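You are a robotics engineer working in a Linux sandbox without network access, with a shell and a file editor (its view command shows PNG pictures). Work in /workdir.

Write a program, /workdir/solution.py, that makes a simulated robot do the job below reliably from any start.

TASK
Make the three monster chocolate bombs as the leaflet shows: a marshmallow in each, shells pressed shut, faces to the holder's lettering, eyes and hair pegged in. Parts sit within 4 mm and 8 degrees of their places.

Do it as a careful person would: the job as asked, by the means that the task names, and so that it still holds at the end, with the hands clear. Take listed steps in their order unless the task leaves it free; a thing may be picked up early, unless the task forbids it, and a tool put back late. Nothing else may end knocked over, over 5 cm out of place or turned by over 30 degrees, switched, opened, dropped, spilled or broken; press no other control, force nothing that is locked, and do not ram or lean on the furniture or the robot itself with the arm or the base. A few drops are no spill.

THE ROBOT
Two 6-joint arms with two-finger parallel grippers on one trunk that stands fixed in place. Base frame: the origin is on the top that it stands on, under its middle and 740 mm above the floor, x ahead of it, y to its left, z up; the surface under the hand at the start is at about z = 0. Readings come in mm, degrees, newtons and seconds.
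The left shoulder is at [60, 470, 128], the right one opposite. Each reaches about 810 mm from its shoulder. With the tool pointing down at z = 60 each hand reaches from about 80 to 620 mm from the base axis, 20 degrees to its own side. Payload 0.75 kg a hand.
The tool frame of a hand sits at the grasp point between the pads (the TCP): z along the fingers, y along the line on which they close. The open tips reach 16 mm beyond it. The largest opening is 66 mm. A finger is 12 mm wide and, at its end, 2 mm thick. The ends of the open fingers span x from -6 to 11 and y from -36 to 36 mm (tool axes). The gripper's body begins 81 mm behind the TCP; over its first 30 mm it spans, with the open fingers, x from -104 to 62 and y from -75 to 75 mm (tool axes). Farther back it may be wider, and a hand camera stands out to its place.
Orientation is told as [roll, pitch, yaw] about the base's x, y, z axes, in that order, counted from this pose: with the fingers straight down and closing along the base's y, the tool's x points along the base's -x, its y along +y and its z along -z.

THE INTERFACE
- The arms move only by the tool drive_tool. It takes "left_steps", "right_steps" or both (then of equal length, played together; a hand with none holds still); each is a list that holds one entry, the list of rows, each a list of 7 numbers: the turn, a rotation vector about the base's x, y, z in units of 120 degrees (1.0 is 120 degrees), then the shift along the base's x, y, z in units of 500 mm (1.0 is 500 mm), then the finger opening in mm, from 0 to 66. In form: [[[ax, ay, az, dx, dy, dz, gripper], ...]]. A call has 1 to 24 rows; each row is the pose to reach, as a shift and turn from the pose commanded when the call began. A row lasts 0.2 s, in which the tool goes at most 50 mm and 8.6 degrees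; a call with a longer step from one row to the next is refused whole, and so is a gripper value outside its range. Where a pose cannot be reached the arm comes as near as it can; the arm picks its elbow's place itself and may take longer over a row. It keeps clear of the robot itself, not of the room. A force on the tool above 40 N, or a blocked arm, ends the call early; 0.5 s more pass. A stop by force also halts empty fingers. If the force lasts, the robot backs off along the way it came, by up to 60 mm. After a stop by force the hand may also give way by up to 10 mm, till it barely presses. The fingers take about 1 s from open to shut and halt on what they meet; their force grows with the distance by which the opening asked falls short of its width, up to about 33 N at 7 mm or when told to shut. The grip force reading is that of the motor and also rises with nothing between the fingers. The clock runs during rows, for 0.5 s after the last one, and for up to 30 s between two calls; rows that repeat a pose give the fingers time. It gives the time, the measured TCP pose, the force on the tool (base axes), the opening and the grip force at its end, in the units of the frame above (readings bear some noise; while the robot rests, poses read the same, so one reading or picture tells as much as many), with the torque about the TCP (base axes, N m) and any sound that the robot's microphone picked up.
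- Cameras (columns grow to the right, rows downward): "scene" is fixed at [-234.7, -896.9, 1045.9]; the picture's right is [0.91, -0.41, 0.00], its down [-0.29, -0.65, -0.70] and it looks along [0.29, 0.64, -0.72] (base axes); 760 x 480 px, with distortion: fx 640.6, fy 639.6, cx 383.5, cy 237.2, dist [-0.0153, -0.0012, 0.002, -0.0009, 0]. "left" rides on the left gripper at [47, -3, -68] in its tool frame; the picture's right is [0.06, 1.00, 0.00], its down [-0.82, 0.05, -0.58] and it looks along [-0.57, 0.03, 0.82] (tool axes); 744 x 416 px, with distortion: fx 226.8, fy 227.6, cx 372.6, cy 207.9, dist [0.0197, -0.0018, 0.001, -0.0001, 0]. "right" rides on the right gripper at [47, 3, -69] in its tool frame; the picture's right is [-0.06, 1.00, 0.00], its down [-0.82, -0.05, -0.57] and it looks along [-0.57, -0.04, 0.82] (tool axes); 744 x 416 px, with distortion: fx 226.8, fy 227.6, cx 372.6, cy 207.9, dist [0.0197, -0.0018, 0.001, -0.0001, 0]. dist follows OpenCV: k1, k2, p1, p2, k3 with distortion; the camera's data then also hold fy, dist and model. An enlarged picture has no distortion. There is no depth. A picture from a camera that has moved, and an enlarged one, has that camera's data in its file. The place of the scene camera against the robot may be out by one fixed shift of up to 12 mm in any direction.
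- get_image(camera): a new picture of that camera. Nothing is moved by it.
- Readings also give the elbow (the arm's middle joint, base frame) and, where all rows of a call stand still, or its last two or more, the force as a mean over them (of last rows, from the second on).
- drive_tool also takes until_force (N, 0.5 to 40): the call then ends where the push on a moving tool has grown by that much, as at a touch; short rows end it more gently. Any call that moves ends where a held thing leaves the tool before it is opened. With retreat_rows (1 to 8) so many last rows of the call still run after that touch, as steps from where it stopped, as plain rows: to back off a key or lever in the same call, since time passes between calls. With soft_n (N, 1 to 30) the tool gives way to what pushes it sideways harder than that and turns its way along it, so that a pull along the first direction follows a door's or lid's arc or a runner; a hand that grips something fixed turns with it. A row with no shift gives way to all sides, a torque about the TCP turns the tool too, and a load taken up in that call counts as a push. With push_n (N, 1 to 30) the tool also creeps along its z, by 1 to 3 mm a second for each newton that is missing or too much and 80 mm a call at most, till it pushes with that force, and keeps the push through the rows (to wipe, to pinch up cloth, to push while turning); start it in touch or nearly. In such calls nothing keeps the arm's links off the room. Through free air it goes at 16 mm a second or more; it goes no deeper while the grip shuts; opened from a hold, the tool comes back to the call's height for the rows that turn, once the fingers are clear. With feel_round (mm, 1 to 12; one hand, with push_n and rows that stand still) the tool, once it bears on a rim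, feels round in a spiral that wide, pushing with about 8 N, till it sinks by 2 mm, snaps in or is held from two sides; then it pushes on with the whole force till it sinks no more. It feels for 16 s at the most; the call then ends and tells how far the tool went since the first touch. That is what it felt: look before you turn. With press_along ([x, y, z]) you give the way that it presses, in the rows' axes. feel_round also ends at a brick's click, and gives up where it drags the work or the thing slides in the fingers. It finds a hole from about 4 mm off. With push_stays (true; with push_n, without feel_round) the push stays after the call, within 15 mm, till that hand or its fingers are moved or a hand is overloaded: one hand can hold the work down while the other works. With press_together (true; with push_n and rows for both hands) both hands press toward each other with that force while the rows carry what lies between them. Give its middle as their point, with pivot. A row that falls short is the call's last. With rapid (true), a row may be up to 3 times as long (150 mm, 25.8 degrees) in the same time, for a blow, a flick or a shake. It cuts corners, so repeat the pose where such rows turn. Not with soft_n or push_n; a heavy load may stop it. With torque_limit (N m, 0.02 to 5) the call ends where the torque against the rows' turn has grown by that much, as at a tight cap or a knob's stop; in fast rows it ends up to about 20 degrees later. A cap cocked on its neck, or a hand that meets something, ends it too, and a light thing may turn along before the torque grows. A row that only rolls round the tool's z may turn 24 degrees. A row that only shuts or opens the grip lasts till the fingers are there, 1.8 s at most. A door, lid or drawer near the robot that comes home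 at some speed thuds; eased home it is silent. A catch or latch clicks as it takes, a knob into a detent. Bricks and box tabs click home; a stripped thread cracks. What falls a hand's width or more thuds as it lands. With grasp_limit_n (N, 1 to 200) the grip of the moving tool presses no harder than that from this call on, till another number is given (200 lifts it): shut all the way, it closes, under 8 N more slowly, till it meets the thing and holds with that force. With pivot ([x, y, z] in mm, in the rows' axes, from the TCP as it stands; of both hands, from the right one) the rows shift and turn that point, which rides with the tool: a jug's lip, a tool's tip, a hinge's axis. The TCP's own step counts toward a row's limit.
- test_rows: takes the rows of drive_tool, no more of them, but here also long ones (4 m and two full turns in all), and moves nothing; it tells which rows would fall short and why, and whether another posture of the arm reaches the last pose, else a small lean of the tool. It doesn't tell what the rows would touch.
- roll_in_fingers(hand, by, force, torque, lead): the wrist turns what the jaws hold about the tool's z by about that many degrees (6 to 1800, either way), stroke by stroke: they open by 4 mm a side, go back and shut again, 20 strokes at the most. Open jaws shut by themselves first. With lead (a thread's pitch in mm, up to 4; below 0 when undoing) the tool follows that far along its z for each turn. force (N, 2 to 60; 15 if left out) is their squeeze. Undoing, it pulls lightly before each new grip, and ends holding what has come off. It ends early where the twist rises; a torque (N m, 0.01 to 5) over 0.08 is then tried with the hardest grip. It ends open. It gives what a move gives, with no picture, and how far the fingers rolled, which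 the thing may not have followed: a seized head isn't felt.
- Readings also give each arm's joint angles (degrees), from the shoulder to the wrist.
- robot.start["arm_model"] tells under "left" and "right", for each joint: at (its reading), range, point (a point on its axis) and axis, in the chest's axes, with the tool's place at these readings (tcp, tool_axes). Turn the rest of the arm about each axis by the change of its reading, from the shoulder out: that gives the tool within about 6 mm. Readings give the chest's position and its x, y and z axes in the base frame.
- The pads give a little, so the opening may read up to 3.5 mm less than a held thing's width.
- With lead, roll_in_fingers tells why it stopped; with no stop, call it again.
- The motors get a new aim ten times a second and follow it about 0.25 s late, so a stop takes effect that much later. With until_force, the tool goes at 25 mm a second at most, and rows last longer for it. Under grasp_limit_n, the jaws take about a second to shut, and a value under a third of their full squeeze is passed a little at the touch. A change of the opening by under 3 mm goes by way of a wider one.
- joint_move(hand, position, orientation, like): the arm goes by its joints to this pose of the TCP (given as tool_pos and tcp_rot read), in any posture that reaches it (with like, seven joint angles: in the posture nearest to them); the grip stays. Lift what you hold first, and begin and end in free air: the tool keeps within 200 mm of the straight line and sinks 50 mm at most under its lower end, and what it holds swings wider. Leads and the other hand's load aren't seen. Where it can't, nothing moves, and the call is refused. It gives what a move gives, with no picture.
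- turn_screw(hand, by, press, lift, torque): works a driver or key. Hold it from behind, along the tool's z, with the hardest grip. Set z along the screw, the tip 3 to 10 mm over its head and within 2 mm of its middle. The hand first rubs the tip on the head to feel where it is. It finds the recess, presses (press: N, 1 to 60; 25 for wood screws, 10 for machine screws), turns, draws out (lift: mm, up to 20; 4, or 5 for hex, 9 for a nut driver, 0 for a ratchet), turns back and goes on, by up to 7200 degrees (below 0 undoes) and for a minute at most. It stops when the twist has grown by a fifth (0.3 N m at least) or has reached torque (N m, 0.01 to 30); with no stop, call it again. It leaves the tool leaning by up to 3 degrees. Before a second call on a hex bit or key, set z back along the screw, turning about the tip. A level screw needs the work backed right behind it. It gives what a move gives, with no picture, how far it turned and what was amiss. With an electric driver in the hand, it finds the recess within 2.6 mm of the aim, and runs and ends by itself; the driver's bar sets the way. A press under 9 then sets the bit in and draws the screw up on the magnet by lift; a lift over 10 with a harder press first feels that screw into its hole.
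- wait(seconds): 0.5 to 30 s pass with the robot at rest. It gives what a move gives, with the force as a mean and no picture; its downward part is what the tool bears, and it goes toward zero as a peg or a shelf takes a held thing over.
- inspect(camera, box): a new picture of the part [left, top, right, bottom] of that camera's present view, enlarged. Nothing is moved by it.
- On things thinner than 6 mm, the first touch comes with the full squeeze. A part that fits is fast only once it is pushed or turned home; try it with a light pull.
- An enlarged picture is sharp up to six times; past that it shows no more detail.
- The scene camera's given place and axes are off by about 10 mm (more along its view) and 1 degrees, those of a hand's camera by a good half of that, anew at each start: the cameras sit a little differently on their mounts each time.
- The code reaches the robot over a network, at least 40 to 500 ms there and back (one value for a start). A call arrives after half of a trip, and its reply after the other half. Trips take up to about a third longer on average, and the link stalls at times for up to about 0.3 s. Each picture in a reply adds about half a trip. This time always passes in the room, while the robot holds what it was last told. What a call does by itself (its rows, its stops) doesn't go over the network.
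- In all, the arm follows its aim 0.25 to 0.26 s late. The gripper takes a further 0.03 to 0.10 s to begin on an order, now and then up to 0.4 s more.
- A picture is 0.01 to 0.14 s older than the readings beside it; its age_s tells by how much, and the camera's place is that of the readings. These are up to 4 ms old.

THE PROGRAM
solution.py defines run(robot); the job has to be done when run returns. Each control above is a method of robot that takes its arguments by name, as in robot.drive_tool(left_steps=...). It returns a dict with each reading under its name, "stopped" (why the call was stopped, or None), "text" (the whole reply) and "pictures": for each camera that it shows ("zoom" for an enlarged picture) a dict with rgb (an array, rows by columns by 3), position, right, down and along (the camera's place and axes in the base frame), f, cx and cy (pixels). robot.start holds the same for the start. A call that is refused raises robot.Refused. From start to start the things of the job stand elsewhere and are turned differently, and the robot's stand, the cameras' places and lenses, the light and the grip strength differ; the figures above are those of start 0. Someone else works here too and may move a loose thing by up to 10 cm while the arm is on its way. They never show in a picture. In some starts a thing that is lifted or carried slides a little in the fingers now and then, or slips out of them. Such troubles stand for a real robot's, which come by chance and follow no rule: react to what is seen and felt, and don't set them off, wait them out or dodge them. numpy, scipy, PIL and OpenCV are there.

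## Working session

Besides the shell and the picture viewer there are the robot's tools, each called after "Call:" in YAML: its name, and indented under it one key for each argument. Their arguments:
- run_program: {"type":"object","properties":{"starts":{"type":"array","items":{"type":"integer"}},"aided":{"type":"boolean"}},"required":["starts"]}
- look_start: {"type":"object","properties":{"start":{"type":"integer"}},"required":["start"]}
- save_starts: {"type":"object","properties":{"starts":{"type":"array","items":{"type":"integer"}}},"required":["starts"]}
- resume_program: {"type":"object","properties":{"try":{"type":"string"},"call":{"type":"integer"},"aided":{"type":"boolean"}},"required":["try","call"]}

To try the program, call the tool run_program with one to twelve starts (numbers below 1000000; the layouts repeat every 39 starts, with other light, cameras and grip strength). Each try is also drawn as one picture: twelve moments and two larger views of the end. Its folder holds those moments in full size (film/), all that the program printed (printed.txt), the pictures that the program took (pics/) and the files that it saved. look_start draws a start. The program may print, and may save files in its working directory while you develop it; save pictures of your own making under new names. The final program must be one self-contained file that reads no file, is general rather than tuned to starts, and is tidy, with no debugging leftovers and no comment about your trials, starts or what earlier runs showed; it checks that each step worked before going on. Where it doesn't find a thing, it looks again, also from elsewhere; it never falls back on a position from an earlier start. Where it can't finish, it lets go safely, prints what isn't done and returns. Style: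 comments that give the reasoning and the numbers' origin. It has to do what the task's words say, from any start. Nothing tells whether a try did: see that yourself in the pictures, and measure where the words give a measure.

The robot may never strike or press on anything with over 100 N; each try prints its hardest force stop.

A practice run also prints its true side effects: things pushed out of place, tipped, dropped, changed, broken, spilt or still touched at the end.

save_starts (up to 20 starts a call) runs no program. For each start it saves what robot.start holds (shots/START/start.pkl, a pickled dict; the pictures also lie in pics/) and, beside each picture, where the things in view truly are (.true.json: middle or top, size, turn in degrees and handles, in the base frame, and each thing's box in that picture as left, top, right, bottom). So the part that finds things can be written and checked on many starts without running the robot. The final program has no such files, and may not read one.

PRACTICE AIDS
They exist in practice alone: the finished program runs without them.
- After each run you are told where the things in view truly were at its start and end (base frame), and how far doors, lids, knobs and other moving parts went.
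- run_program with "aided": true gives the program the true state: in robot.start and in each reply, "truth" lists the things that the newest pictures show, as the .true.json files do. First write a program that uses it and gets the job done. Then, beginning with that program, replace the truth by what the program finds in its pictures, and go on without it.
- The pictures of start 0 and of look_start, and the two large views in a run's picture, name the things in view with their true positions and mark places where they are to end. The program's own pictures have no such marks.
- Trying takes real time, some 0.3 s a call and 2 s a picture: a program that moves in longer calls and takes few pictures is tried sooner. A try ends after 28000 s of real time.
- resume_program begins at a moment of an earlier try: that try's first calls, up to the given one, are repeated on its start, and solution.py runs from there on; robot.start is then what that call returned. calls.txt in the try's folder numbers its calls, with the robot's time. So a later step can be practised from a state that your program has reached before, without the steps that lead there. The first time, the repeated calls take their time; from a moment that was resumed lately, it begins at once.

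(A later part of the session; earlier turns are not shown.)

```bash
cd /workdir && ls && wc -l src/*.py && cat mk.sh && cat sm.sh nt.sh
```

```text
bench13.pkl
body.py
dl.py
e1.py
e2.py
e3.py
ed.py
exp
fake.py
fing.py
hits.pkl
hold.py
hold2.py
hold3.py
holds.pkl
kin.py
lib0.py
lib1.py
lv.py
mk.sh
nt.sh
pics
runs
sheet.py
shots
show.py
sm.sh
solution.py
src
src_016
src_019
src_023
src_027
src_028
src_032
src_034
st2.py
start0
stats.py
t1.py
t10.py
t11.py
t12.py
t13.py
t14.py
t15.py
t16.py
t17.py
t18.py
t19.py
t2.py
t20.py
t21.py
t22.py
t23.py
t24.py
t25.py
t26.py
t27.py
t28.py
t29.py
t3.py
t30.py
t31.py
t32.py
t33.py
t34.py
t35.py
t36.py
t37.py
t38.py
t39.py
t4.py
t40.py
t41.py
t42.py
t43.py
t44.py
t45.py
t46.py
t47.py
t48.py
t49.py
t5.py
t50.py
t51.py
t52.py
t53.py
t54.py
t55.py
t56.py
t57.py
t58.py
t59.py
t6.py
t60.py
t61.py
t62.py
t63.py
t64.py
t65.npy
t65.py
t66.py
t67.py
t68.py
t69.py
t7.py
t70.py
t71.py
t72.py
t73.py
t74.py
t75.py
t76.py
t77.py
t78.py
t79.py
t8.py
t80.py
t81.py
t82.py
t9.py
v
vis0.py
   112 src/a_geom.py
   267 src/b_arm.py
   233 src/c_view.py
   174 src/d_shapes.py
   120 src/dev_log.py
   159 src/e_calib.py
    66 src/f_world.py
   209 src/g_find.py
   218 src/h_plan.py
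   211 src/i_scout.py
   500 src/j_job.py
  2269 total
#!/bin/bash
cd /workdir; cat src/[a-z]_*.py $([ "$1" = final ] || echo src/dev_log.py) $2 > solution.py; python3 -c "import ast;ast.parse(open('solution.py').read())"; wc -l solution.py
#!/bin/bash
# sm.sh NNN : troubles of all runs with that number
for d in /workdir/runs/$1_*; do r=$(basename $d); echo "== $r"; W=${W:-150} /workdir/nt.sh $r 0 9999 "TROUBLE|STOPPED|CRASH|VERDICT|END|RESULT| via |DO (search|find)|out of reach$2"; done
#!/bin/bash
# nt.sh RUN FROM TO [grep -E pattern]
awk -v a=$2 -v b=$3 '{n=substr($1,2)+0} /^\[/ && n>=a && n<=b' /workdir/runs/$1/notes.txt | grep -E "${4:-.}" | sed -E 's/^\[([0-9]+) [0-9]+s\]/\1/; s/  */ /g; s/\[ /[/g; s/ \]/]/g; s/pegged ca/eye/g; s/hair tuft/tuft/g; s/large mar|marshmallow/mm/g; s/ (bo(t(t(om?)?)?)?)( shell)?/B/g; s/ (fa(c(e( s(h(ell)?)?)?)?)?)/F/g; s/, upside down,/^/g; s/green/g/g; s/orange/o/g; s/purple/p/g; s/check_//; s/\.0([] ;])/\1/g; s/\.([] ])/\1/g' | cut -c1-${W:-200}
```

```bash
cd /workdir && cat src/j_job.py
```

```text
# ---------------------------------------------------------------- the job

# The shells snap shut at 5 to 10 N; the press is repeated harder if that is not heard.
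PRESSES = (12, 17, 22)
# The fingertips go this much deeper round a face than the planning, which keeps them clear of the ground.
SINK = 2.3
# Where a peg is tried next if it meets no hole, along and across the camera's line of sight.
PECKS = np.array([[0, 0], [0, 0], [1.7, 0], [-1.7, 0], [0, 1.5], [0, -1.5]])


def recipe(world):
    """The seats of all parts, in the leaflet's order of steps."""
    # A shell's x is where the mouth goes: toward the lettering, on the holder's -y side.
    bowls = [Seat(world, BOWLS[colour], HOLDER, shift(case + 2.3 * Z) @ turn(Z, -90), 4) for colour, case in zip(COLOURS, CASES)]
    fillings = [Seat(world, MARSHMALLOWS, bowl, shift(9 * Z)) for bowl in bowls]
    faces = [Seat(world, FACES[colour], bowl, shift(BOWL_HEIGHT * Z), LIP, TOUCH) for colour, bowl in zip(COLOURS, bowls)]
    pegs = [Seat(world, kind, face, shift(socket - PEG_LENGTH * Z), PEG_LENGTH, TOUCH)
            for kind, sockets in ((EYES, SOCKETS[:2]), (TUFTS, SOCKETS[2:])) for face in faces for socket in sockets]
    return bowls + fillings + faces + pegs


class Job(Scout):
    """Fills the seats one by one.

    A step that fails raises Trouble and leaves notes for recover(): leads are places where a
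    lost part may be, and doubted is a base that did not look as expected.
    """

    def __init__(self, robot):
        super().__init__(robot)
        self.seats, self.leads = recipe(self.world), []
        self.carrier = self.taken_at = self.doubted = self.vouched = None
        self.upset = False

    def loose(self, kind):
        return [part for part in self.world.parts if part.kind.stands_for is kind and all(part is not seat.part for seat in self.seats)]

    def seats_on(self, base):
        return [seat for seat in self.seats if seat.base is base]

    def lose(self, part, why, foot=None):
        """Forget a part that is not where it should be, and note where to look for it."""
        point = part.centre
        point[2] = SPOT_HEIGHT + (self.world.floor(point[None])[0] if foot is None else foot)
        self.leads.append(Spot(part.kind.family, point, 1))
        self.world.parts.remove(part)
        if part is self.held:
            self.held = None
        return Trouble(f'the {part.kind.name} {why}')

    def vacate(self, seat, why):
        """Count a seated part as lost, and all that was built on it."""
        for above in self.seats_on(seat):
            if above.part:
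                self.vacate(above, why)
        part, seat.part = seat.part, None
        return self.lose(part, why, seat.pose[2, 3] + (4 if part.kind.pegged else part.kind.foot))

    # ------------------------------------------------------------ checking

    def match(self, base, view, lean=1.5):
        """Refit a slab, or the shell in a seat with the parts on it masked. False if it is not there."""
        if not isinstance(base, Seat):
            slabs = self.world.slabs
            T, agreement = fit(base, slabs[base], [view], (3, 2, 1.5, 1), np.array([2, 2, 0.3, 0.01, 0.01, 0.2]))
            if agreement > 0.5:
                slabs[base] = shift([*T[:2, 3], slabs[base][2, 3]]) @ turn(Z, heading(T[:3, 0]))
            return agreement > 0.5
        shell, clear = base.part, view.clear.copy()
        filled = [seat for seat in self.seats_on(base) if seat.part]
        for seat in filled:
            view.hide(apply(seat.part.pose, seat.kind.shape.points), 1)
        upright = tipped_to(shift((base.pose[2, 3] - shell.pose[2, 3]) * Z) @ shell.pose, Z)
        T, agreement = refit(shell.kind, upright, view, [2, 2, 1], [lean, lean, 4] if shell.kind.faced else [0.5, 0.5, 0.01])
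        view.clear = clear
        if sound(shell.kind, agreement):
            for seat in filled:
                seat.part.pose = T @ inverse(shell.pose) @ seat.part.pose
            shell.pose = T
        return sound(shell.kind, agreement)

    def recheck(self, seat):
        """Look with free hands at a seated shell, and see which pegs a face really has."""
        shell, views = seat.part, []
        top = apply(shell.pose, [(shell.kind.top + 12) * Z])[0]
        for _ in range(3):
            views.append(self.look_from(top, 12, views, apply(shell.pose, shell.kind.bounds * [1.1, 1.1, 1.5]), 160))
            if self.match(seat, views[-1], 4):
                break
        else:
            return False
        for socket in self.seats_on(seat) * shell.kind.faced:
            filled = upright_in(socket, views[-1])
            if socket.part and not filled:
                print('Trouble:', self.vacate(socket, 'is not straight in its socket'))
            elif filled and not socket.part:
                self.world.parts = [part for part in self.world.parts if norm(place(part.pose) - place(socket.pose)) > 7]
                self.world.parts.append(Part(socket.kind, socket.pose))
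                socket.take(self.world.parts[-1])
        return True

    def find_holder(self):
        """Someone may have moved the holder, and with it all that it carries."""
        move = self.find_slab(HOLDER)
        for seat in self.seats:
            if seat.part:
                seat.part.pose = move @ seat.part.pose

    def settle_doubt(self, base):
        """Find out what has become of a slab or a seated shell."""
        if base is BOARD:
            self.find_slab(BOARD)
        elif base is HOLDER:
            self.find_holder()
        elif not self.recheck(base):
            self.find_holder()
            if not self.recheck(base):
                raise self.vacate(base, 'has left its place')
        self.vouched = base

    # ------------------------------------------------------------ picking

    def plan(self, goal):
        """The first leg toward filling a seat.

        Like parts are shared out among the like seats so that few need a detour, which counts as 12.
        """
        parts = self.loose(goal.kind)
        # Whatever lies in the seat must be moved first: to sit better, or out of the way.
        for part in [part for kind in KINDS for part in self.loose(kind) if goal.blocked_by(part)][:1]:
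            parts = [part]
            if part.kind.stands_for is not goal.kind:
                goal = resting_places(self.world, self.arms, part, part.kind.steady)[0]
        seats = [goal] + [seat for seat in self.seats if seat.kind is goal.kind and seat is not goal and not seat.part and self.ready(seat)]
        legs = [[first_leg(self.world, self.arms, part, seat, False) for part in parts] for seat in seats[:len(parts)]]
        costs = np.minimum([[leg.cost for leg in row] for row in legs], 12)
        # Easy parts go first, which makes room round the others.
        costs[0] *= 1.1
        leg = legs[0][linear_sum_assignment(costs)[1][0]]
        for part in sorted(parts, key=lambda part: part is not leg.part):
            if leg.cost > (8 if part is leg.part else 99):
                leg = first_leg(self.world, self.arms, part, goal, True)
        if not np.isfinite(leg.cost):
            raise self.lose(parts[0], 'cannot be taken as it seems to lie')
        return leg

    def grasp(self, arm, part, tool):
        """Come down on a part and close the fingers. False if they do not hold its width."""
        # A face is held by its form only below its rim, so the fingers go nearly to the ground.
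        room = self.world.clearance(apply(tool, finger_points(arm.opening)), [part]).min()
        tool = shift(-min(SINK * part.kind.faced, room + 2) * Z) @ tool
        arm.descend(tool, 1.3)
        if arm.above(tool) < -2.5:
            # A joint has broken free of its friction and let the hand sink too deep.
            arm.descend(tool, 1.3)
        if arm.above(tool) < 5:
            arm.grip(0, grasp_limit_n=part.kind.force)
        part.hold = inverse(arm.pose) @ part.pose
        part.hold[1, 3] -= apply(part.hold, [part.kind.middle])[0, 1]
        if self.holding(arm, part):
            return True
        arm.grip(opening_for(part.kind))
        return False

    @staticmethod
    def holding(arm, part):
        """The pads give, so the gap reads up to 3.5 mm less than the width."""
        return -5.5 < arm.gap - part.kind.width < 2

    def pick(self, leg):
        """Take a part as planned, having looked once more where it is."""
        part, arm, kind = leg.part, leg.arm, leg.part.kind
        foot = apply(part.pose, kind.shape.points)[:, 2].min()
        self.travel(arm, arm.reach(shift(HOVER * Z) @ part.pose @ leg.grasp), opening_for(kind), part)
        if not follow(part, self.look(arm, apply(part.pose, kind.bounds * 1.35))):
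            raise self.lose(part, 'is no longer where it was', foot)
        if not self.grasp(arm, part, part.pose @ leg.grasp):
            raise self.lose(part, 'was not between the fingers as it should be', foot)
        self.held, self.carrier, self.taken_at, arm.snapped = part, arm, arm.pose, False
        self.rise(arm)

    def put_back(self):
        """Return the held part to where it came from, to be looked at anew; unless it has fallen."""
        part, arm = self.held, self.carrier
        arm.grip(0)
        if not self.holding(arm, part):
            part.pose = arm.pose @ part.hold
            self.lose(part, 'has slipped')
            return
        self.rise(arm, 15)
        self.travel(arm, arm.reach(shift(HOVER * Z) @ self.taken_at), part=part)
        arm.descend(self.taken_at, 2)
        arm.grip(opening_for(part.kind))
        self.lose(part, 'was put back', apply(part.pose, part.kind.shape.points)[:, 2].min())

    # ------------------------------------------------------------ placing

    def cheapest(self, arm, tools, opening, part, degrees=100):
        """The least awkward of these tool poses; turning the hand by so many degrees costs 1."""
        turns = norm(rotation_between(arm.pose, tools))
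        costs = working_costs(self.world, arm, tools, opening, part) + turns / degrees
        if not np.isfinite(costs.min()):
            self.world.mishaps.append(tools[turns.argmin()])
            raise Trouble(f'the hand finds no room for its work on the {part.kind.name}')
        return tools[costs.argmin()]

    def tool_for(self, arm, seat, degrees):
        """A tool pose that puts the held part on its seat; a round part may take any spin."""
        part, spins = self.held, np.zeros(1)
        if not part.kind.faced:
            spins = level_spins(seat.pose, 7.5) + 90 - heading(part.hold[1, :3])
        target = seat.pose @ turn(Z, spins)
        if part.kind is MARSHMALLOWS:
            target = np.r_[target, target @ shift(2 * part.kind.middle) @ turn(turn(Z, heading(part.hold[1, :3]))[:3, 0], 180)]
        # At the end of its reach the hand may have to leave the part a little aslant; it settles when let go.
        for slants in ([0], [-4, 4], [-9, 9] if seat.base is MAT else [-6, 6]):
            holds = shift(place(part.hold)) @ turn(Y, slants) @ shift(-place(part.hold)) @ part.hold
            with suppress(Trouble):
                return self.cheapest(arm, np.concatenate(target @ inverse(holds)[:, None]), opening_for(part.kind, True), part, degrees)
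        raise Trouble(f'the hand finds no way to put the {part.kind.name} down')

    def stand_off(self, arm, tool, seat):
        """A posture above a tool pose, drawn back till the camera sees the seat clear of the held part."""
        part = self.held
        tools = shift((HOVER + seat.entry - 6) * Z - np.arange(0, 61, 4)[:, None] * unit(tool[:3, 0] * [1, 1, 0])) @ tool
        points = np.r_[HAND_BODY, finger_points(arm.gap), apply(part.hold, part.kind.bounds)]
        able = (arm.leeway(arm.solve(tools)) > 0) & (self.world.clearance(apply(tools, points), [part]).min(1) > 5)
        held, placed = (apply(T @ part.hold, [part.kind.middle])[..., 0, :] - place(arm.mount) for T in (np.eye(4), inverse(tools) @ tool))
        apart = heading(placed[:, [2, 0]]) - heading(held[[2, 0]])
        return arm.reach(tools[np.argmin(abs(apart - (11.5 + 0.26 * part.kind.width)) + 99 * ~able + 0.01 * np.arange(len(tools)))])

    def surroundings(self, seat):
        """Points that a picture should hold to show a seat and what it belongs to."""
        if isinstance(seat.base, Seat):
            return apply(seat.base.part.pose, seat.base.kind.bounds * 1.1)
        return apply(seat.pose, ring(20 if seat.base is MAT else 65, 0, 12))

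    def line_up(self, arm, seat):
        """Bring the held part near a seat, look how it is held and where the seat is; returns the tool's goal."""
        part = self.held
        for _ in range(2):
            tool = self.tool_for(arm, seat, 100)
            self.travel(arm, self.stand_off(arm, tool, seat), part=part)
            view = self.look(arm, np.r_[apply(arm.pose @ part.hold, part.kind.bounds * 1.2), self.surroundings(seat)])
            if not self.holding(arm, part) or not check_hold(part, view):
                raise Trouble(f'the {part.kind.name} is not in the fingers as it was')
            view.hide(apply(view.tool @ part.hold, part.kind.shape.points), 1)
            if seat.base is not MAT and not self.match(seat.base, view) and seat.base is not self.vouched:
                self.doubted = seat.base
                self.world.mishaps.append(tool)
                raise Trouble(f'the place for the {part.kind.name} is not as it was')
            if seat.kind.faced and isinstance(seat.base, Seat):
                # This is the last chance to see the marshmallow.
                filling = self.seats_on(seat.base)[0]
                if not (follow(filling.part, view) and filling.holds(filling.part)):
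                    raise self.vacate(filling, 'has moved in its shell')
            tool = self.tool_for(arm, seat, 8)
            # What the camera has measured holds only for nearly the same posture.
            if norm(rotation_between(arm.pose, tool)) < 12:
                break
        return tool

    def lifts_bomb(self, arm, seat):
        """Raise a peg by less than a paper case is deep, and see whether the bomb comes with it."""
        face, before = seat.base.part, arm.tip
        self.rise(arm, 11)
        view = self.look(arm, self.surroundings(seat))
        view.hide(apply(view.tool @ self.held.hold, seat.kind.shape.points), 1)
        T, _ = max((refit(face.kind, shift(share * (arm.tip - before)) @ face.pose, view, [2, 2, 1], [3, 3, 4]) for share in (0, 1)),
                   key=lambda result: result[1])
        return T[2, 3] > face.pose[2, 3] + 3.5

    def lead_in(self, arm, seat):
        """Lower the held part into its seat. If it lands on the rim, lift it, look and try again."""
        part = self.held
        for tries, peck in enumerate(PECKS[:None if seat.kind.pegged else 3]):
            tool = self.line_up(arm, seat)
            tool = shift(unit(tool[:3, :2].T * [1, 1, 0]).T @ peck) @ tool
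            if seat.force:
                arm.descend(shift((seat.entry + 2) * Z) @ tool, 0.7)
                arm.bear_down(tool, seat.force)
            else:
                arm.descend(tool, 1.0)
            # Heights are good to 2 mm, seldom worse; a peg on the rim stands 8 mm too high.
            height, stalled = arm.above(tool), arm.pose
            if arm.snapped or height < (2.5 if seat.kind.pegged and not tries else 4.2 + SINK * seat.kind.faced):
                return
            if seat.kind.pegged and isinstance(seat.base, Seat) and self.lifts_bomb(arm, seat):
                arm.bear_down(stalled, seat.force)
                return
            if part.kind.slim and height > 4.2:
                # A touch at another height than the rim's shows an error in depth, which the picture could not.
                sight = unit(place(arm.mount) - apply(part.hold, [part.kind.middle])[0])
                steep = tool[2, :3] @ sight
                part.hold = shift(np.clip(seat.entry - height, -10, 3) * steep / (steep**2 + 0.25) * sight) @ part.hold
            self.rise(arm, HOVER - arm.above(stalled))
        self.world.mishaps.append(tool)
        self.doubted = None if seat.base is MAT else seat.base
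        raise Trouble(f'the {seat.kind.name} does not go in')

    def put(self, arm, seat):
        """Set the held part on a seat, let go, and look whether it has stayed there."""
        part, kind = self.held, self.held.kind
        self.lead_in(arm, seat)
        # Any spring left in the joints would push the part aside as the fingers open.
        arm.ease()
        arm.grip(opening_for(kind, True))
        self.held, part.pose = None, seat.pose
        seat.tries += 1
        self.rise(arm)
        part.shut = arm.snapped and kind.faced
        view = self.look(arm, np.r_[apply(part.pose, kind.bounds * 1.35), self.surroundings(seat)])
        if kind.pegged and isinstance(seat.base, Seat):
            if not covered(seat, view):
                self.doubted = seat.base
                raise self.lose(part, 'did not stay in its socket', seat.pose[2, 3] + 4)
        elif not follow(part, view) and not part.shut:
            raise self.lose(part, 'did not stay as it was put', apply(part.pose, kind.shape.points)[:, 2].min())
        if kind is MARSHMALLOWS and isinstance(seat.base, Seat):
            view.hide(apply(part.pose, kind.shape.points), 1)
            self.match(seat.base, view)

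    def tip_over(self, arm, seat):
        """Let an overturned shell go where it can fall upright; it then has to be found anew."""
        part = self.held
        tool = self.tool_for(arm, seat, 100)
        self.travel(arm, arm.reach(shift(HOVER * Z) @ tool), part=part)
        arm.descend(tool, 3)
        arm.grip(OPEN)
        self.rise(arm)
        # It rolls on by about its radius, the way that its axis swings.
        part.pose = shift(place(seat.pose) - SHELL * axis_of(seat.pose) * [1, 1, 0])
        self.lose(part, 'was let go')

    def working_arm(self, tools, opening, part):
        """The arm and the tool pose, out of these, that suit best."""
        costs = [working_costs(self.world, arm, tools, opening, part).min() + self.parked(arm) for arm in self.arms]
        arm = self.arms[np.argmin(costs)]
        return arm, self.cheapest(arm, tools, opening, part)

    def press_shut(self, face, seat):
        """Press on a face's crown with the closed fingertips till the shells are heard to snap."""
        for force in PRESSES:
            if face.shut:
                break
            turns = downward(*grid(np.arange(0, 360, 15), np.arange(-30, 31, 10)).T)
            arm, tool = self.working_arm(shift(place(face.pose) + (SHELL + 0.5) * Z) @ turns @ shift(-TIP), 2, face)
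            self.travel(arm, arm.reach(shift(HOVER * Z) @ tool), 2)
            before = place(face.pose)
            if not follow(face, self.look(arm, apply(face.pose, face.kind.bounds * 1.2))):
                self.world.mishaps.append(tool)
                continue
            tool, arm.snapped = shift(place(face.pose) - before) @ tool, False
            arm.descend(shift(3 * Z) @ tool, 1.0)
            arm.bear_down(tool, force)
            self.rise(arm)
            # Shells that sit flush after the hardest press have snapped unheard.
            face.shut = arm.snapped or (force == PRESSES[-1] and place(face.pose)[2] < place(seat.pose)[2] + 1.5)
        return face.shut

    def straighten(self, seat):
        """Turn a finished bomb in its case till it faces the lettering; the pegs tend to turn it."""
        face = seat.part
        for _ in range(5):
            if not self.recheck(seat):
                self.settle_doubt(seat)
            target = seat.base.pose @ seat.offset
            off, turns = (place(face.pose) - place(target)) * [1, 1, 0], rotation_between(target, face.pose)
            # A case centres its bomb to 2.2 mm, which is better than the two arms agree; only a gross offset tells.
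            off = off * (norm(off) > 6)
            if abs(turns[2]) < 3 and norm(turns[:2]) < 5.5 and not off.any():
                return True
            arm, tool = self.working_arm(face.pose @ grasps(face.kind, np.arange(0, 360, 15)), OPEN, face)
            grasp = inverse(face.pose) @ tool
            self.travel(arm, arm.reach(shift(HOVER * Z) @ tool), OPEN)
            self.match(seat, self.look(arm, apply(face.pose, face.kind.bounds * 1.3)), 4)
            if self.grasp(arm, face, face.pose @ grasp):
                # It is barely lifted, so that it cannot fall.
                spot = place(face.pose) - off + Z
                arm.drive([arm.reach(shift(spot - place(target)) @ target @ inverse(face.hold))], pace=0.15, push=0)
                move = arm.pose @ face.hold @ inverse(face.pose)
                arm.grip(OPEN)
                for part in [face] + [socket.part for socket in self.seats_on(seat) if socket.part]:
                    part.pose = move @ part.pose
            self.rise(arm)
        return False

    # ------------------------------------------------------------ the course of the work

    def recover(self):
        """After any trouble: free the hand, take it clear, and look for whatever is in doubt."""
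        if self.held:
            self.put_back()
        for arm in self.arms:
            if self.upset and not self.parked(arm):
                self.rise(arm)
        self.upset = False
        if self.doubted:
            base, self.doubted = self.doubted, None
            self.settle_doubt(base)
        while self.leads:
            lead = self.leads.pop()
            if self.lacking(lead.family):
                self.examine(lead)
            if self.lacking(lead.family):
                self.take_stock(self.views_round(lead.point), lead.point)

    def advance(self, goal):
        """One step toward filling a seat: accept a part that sits there, look for one, or move one."""
        if goal.part or not self.ready(goal):
            return
        parts = self.loose(goal.kind)
        there = next((part for part in parts if part.shut or goal.holds(part)), None)
        if there and (not goal.kind.faced or self.press_shut(there, goal)):
            goal.take(there)
            self.vouched = None
        elif parts:
            leg = self.plan(goal)
            tool = leg.part.pose @ leg.grasp
            try:
                self.pick(leg)
                (self.tip_over if leg.part.kind.rights_at else self.put)(leg.arm, leg.seat)
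            except Trouble:
                self.world.mishaps.append(tool)
                raise
        else:
            # One of the loose parts may have been taken for something else, so start afresh.
            for kind in KINDS:
                if kind.family == goal.kind.family and self.rounds:
                    self.world.parts = [part for part in self.world.parts if part not in self.loose(kind)]
            self.search_all()

    def ready(self, seat):
        """Whether the earlier steps on this seat's bomb are done."""
        if not isinstance(seat.base, Seat):
            return True
        return bool(seat.base.part) and (not seat.kind.faced or bool(self.seats_on(seat.base)[0].part))

    def attempt(self, step, *arguments):
        """Do a step with free hands and fresh knowledge; report any trouble and leave it to the next.

        A ValueError comes from a fit that has nothing to go on.
        """
        try:
            self.recover()
            return step(*arguments)
        except (Trouble, ValueError) as trouble:
            print('Trouble:', trouble)
            self.upset = True

    def due(self, seat):
        """Whether a seat can be worked on; after five searches of the table a missing part is given up."""
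        return not seat.part and self.ready(seat) and bool(self.rounds < 5 or self.leads or self.loose(seat.kind))

    def build(self):
        """Fill the seats, always the earliest step first, then true up the bombs. Returns what is left undone."""
        faces, crooked = [seat for seat in self.seats if seat.kind.faced], []
        for _ in range(3):
            turns = [seat for seat in self.seats for _ in range(12)]
            while seat := next(filter(self.due, turns), None):
                turns.remove(seat)
                self.attempt(self.advance, seat)
            self.attempt(self.find_holder)
            crooked = [seat for seat in faces if seat.part and not self.attempt(self.straighten, seat)]
            if all(seat.part for seat in self.seats) and not crooked:
                break
        return ([f'one {seat.kind.name} is not in place' for seat in self.seats if not seat.part]
                + [f'the {seat.kind.name} is not seen to sit straight' for seat in crooked])

    def leave(self):
        """Let go of anything still held, low down, and fold both arms away."""
        with suppress(Trouble):
            if self.held:
                self.put_back()
        with suppress(Trouble):
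            if self.held:
                self.carrier.descend(shift((self.taken_at[2, 3] - self.carrier.pose[2, 3]) * Z) @ self.carrier.pose, 9)
                self.carrier.grip(OPEN)
        for arm in self.arms:
            with suppress(Trouble):
                self.park(arm)

    def work(self):
        """Do the whole job. Returns what is left undone."""
        while self.rounds < 3:
            self.attempt(lambda: self.take_stock(self.calibrate()))
            if LEAFLET in self.world.slabs:
                self.sought = KINDS + OVERTURNED
                return self.build()
            self.rounds += 1
        return ['the holder was not found, so nothing is built']


def run(robot):
    job = Job(robot)
    undone = job.work()
    job.leave()
    print('Not done: ' + '; '.join(undone) if undone else 'All three bombs are made.')
```

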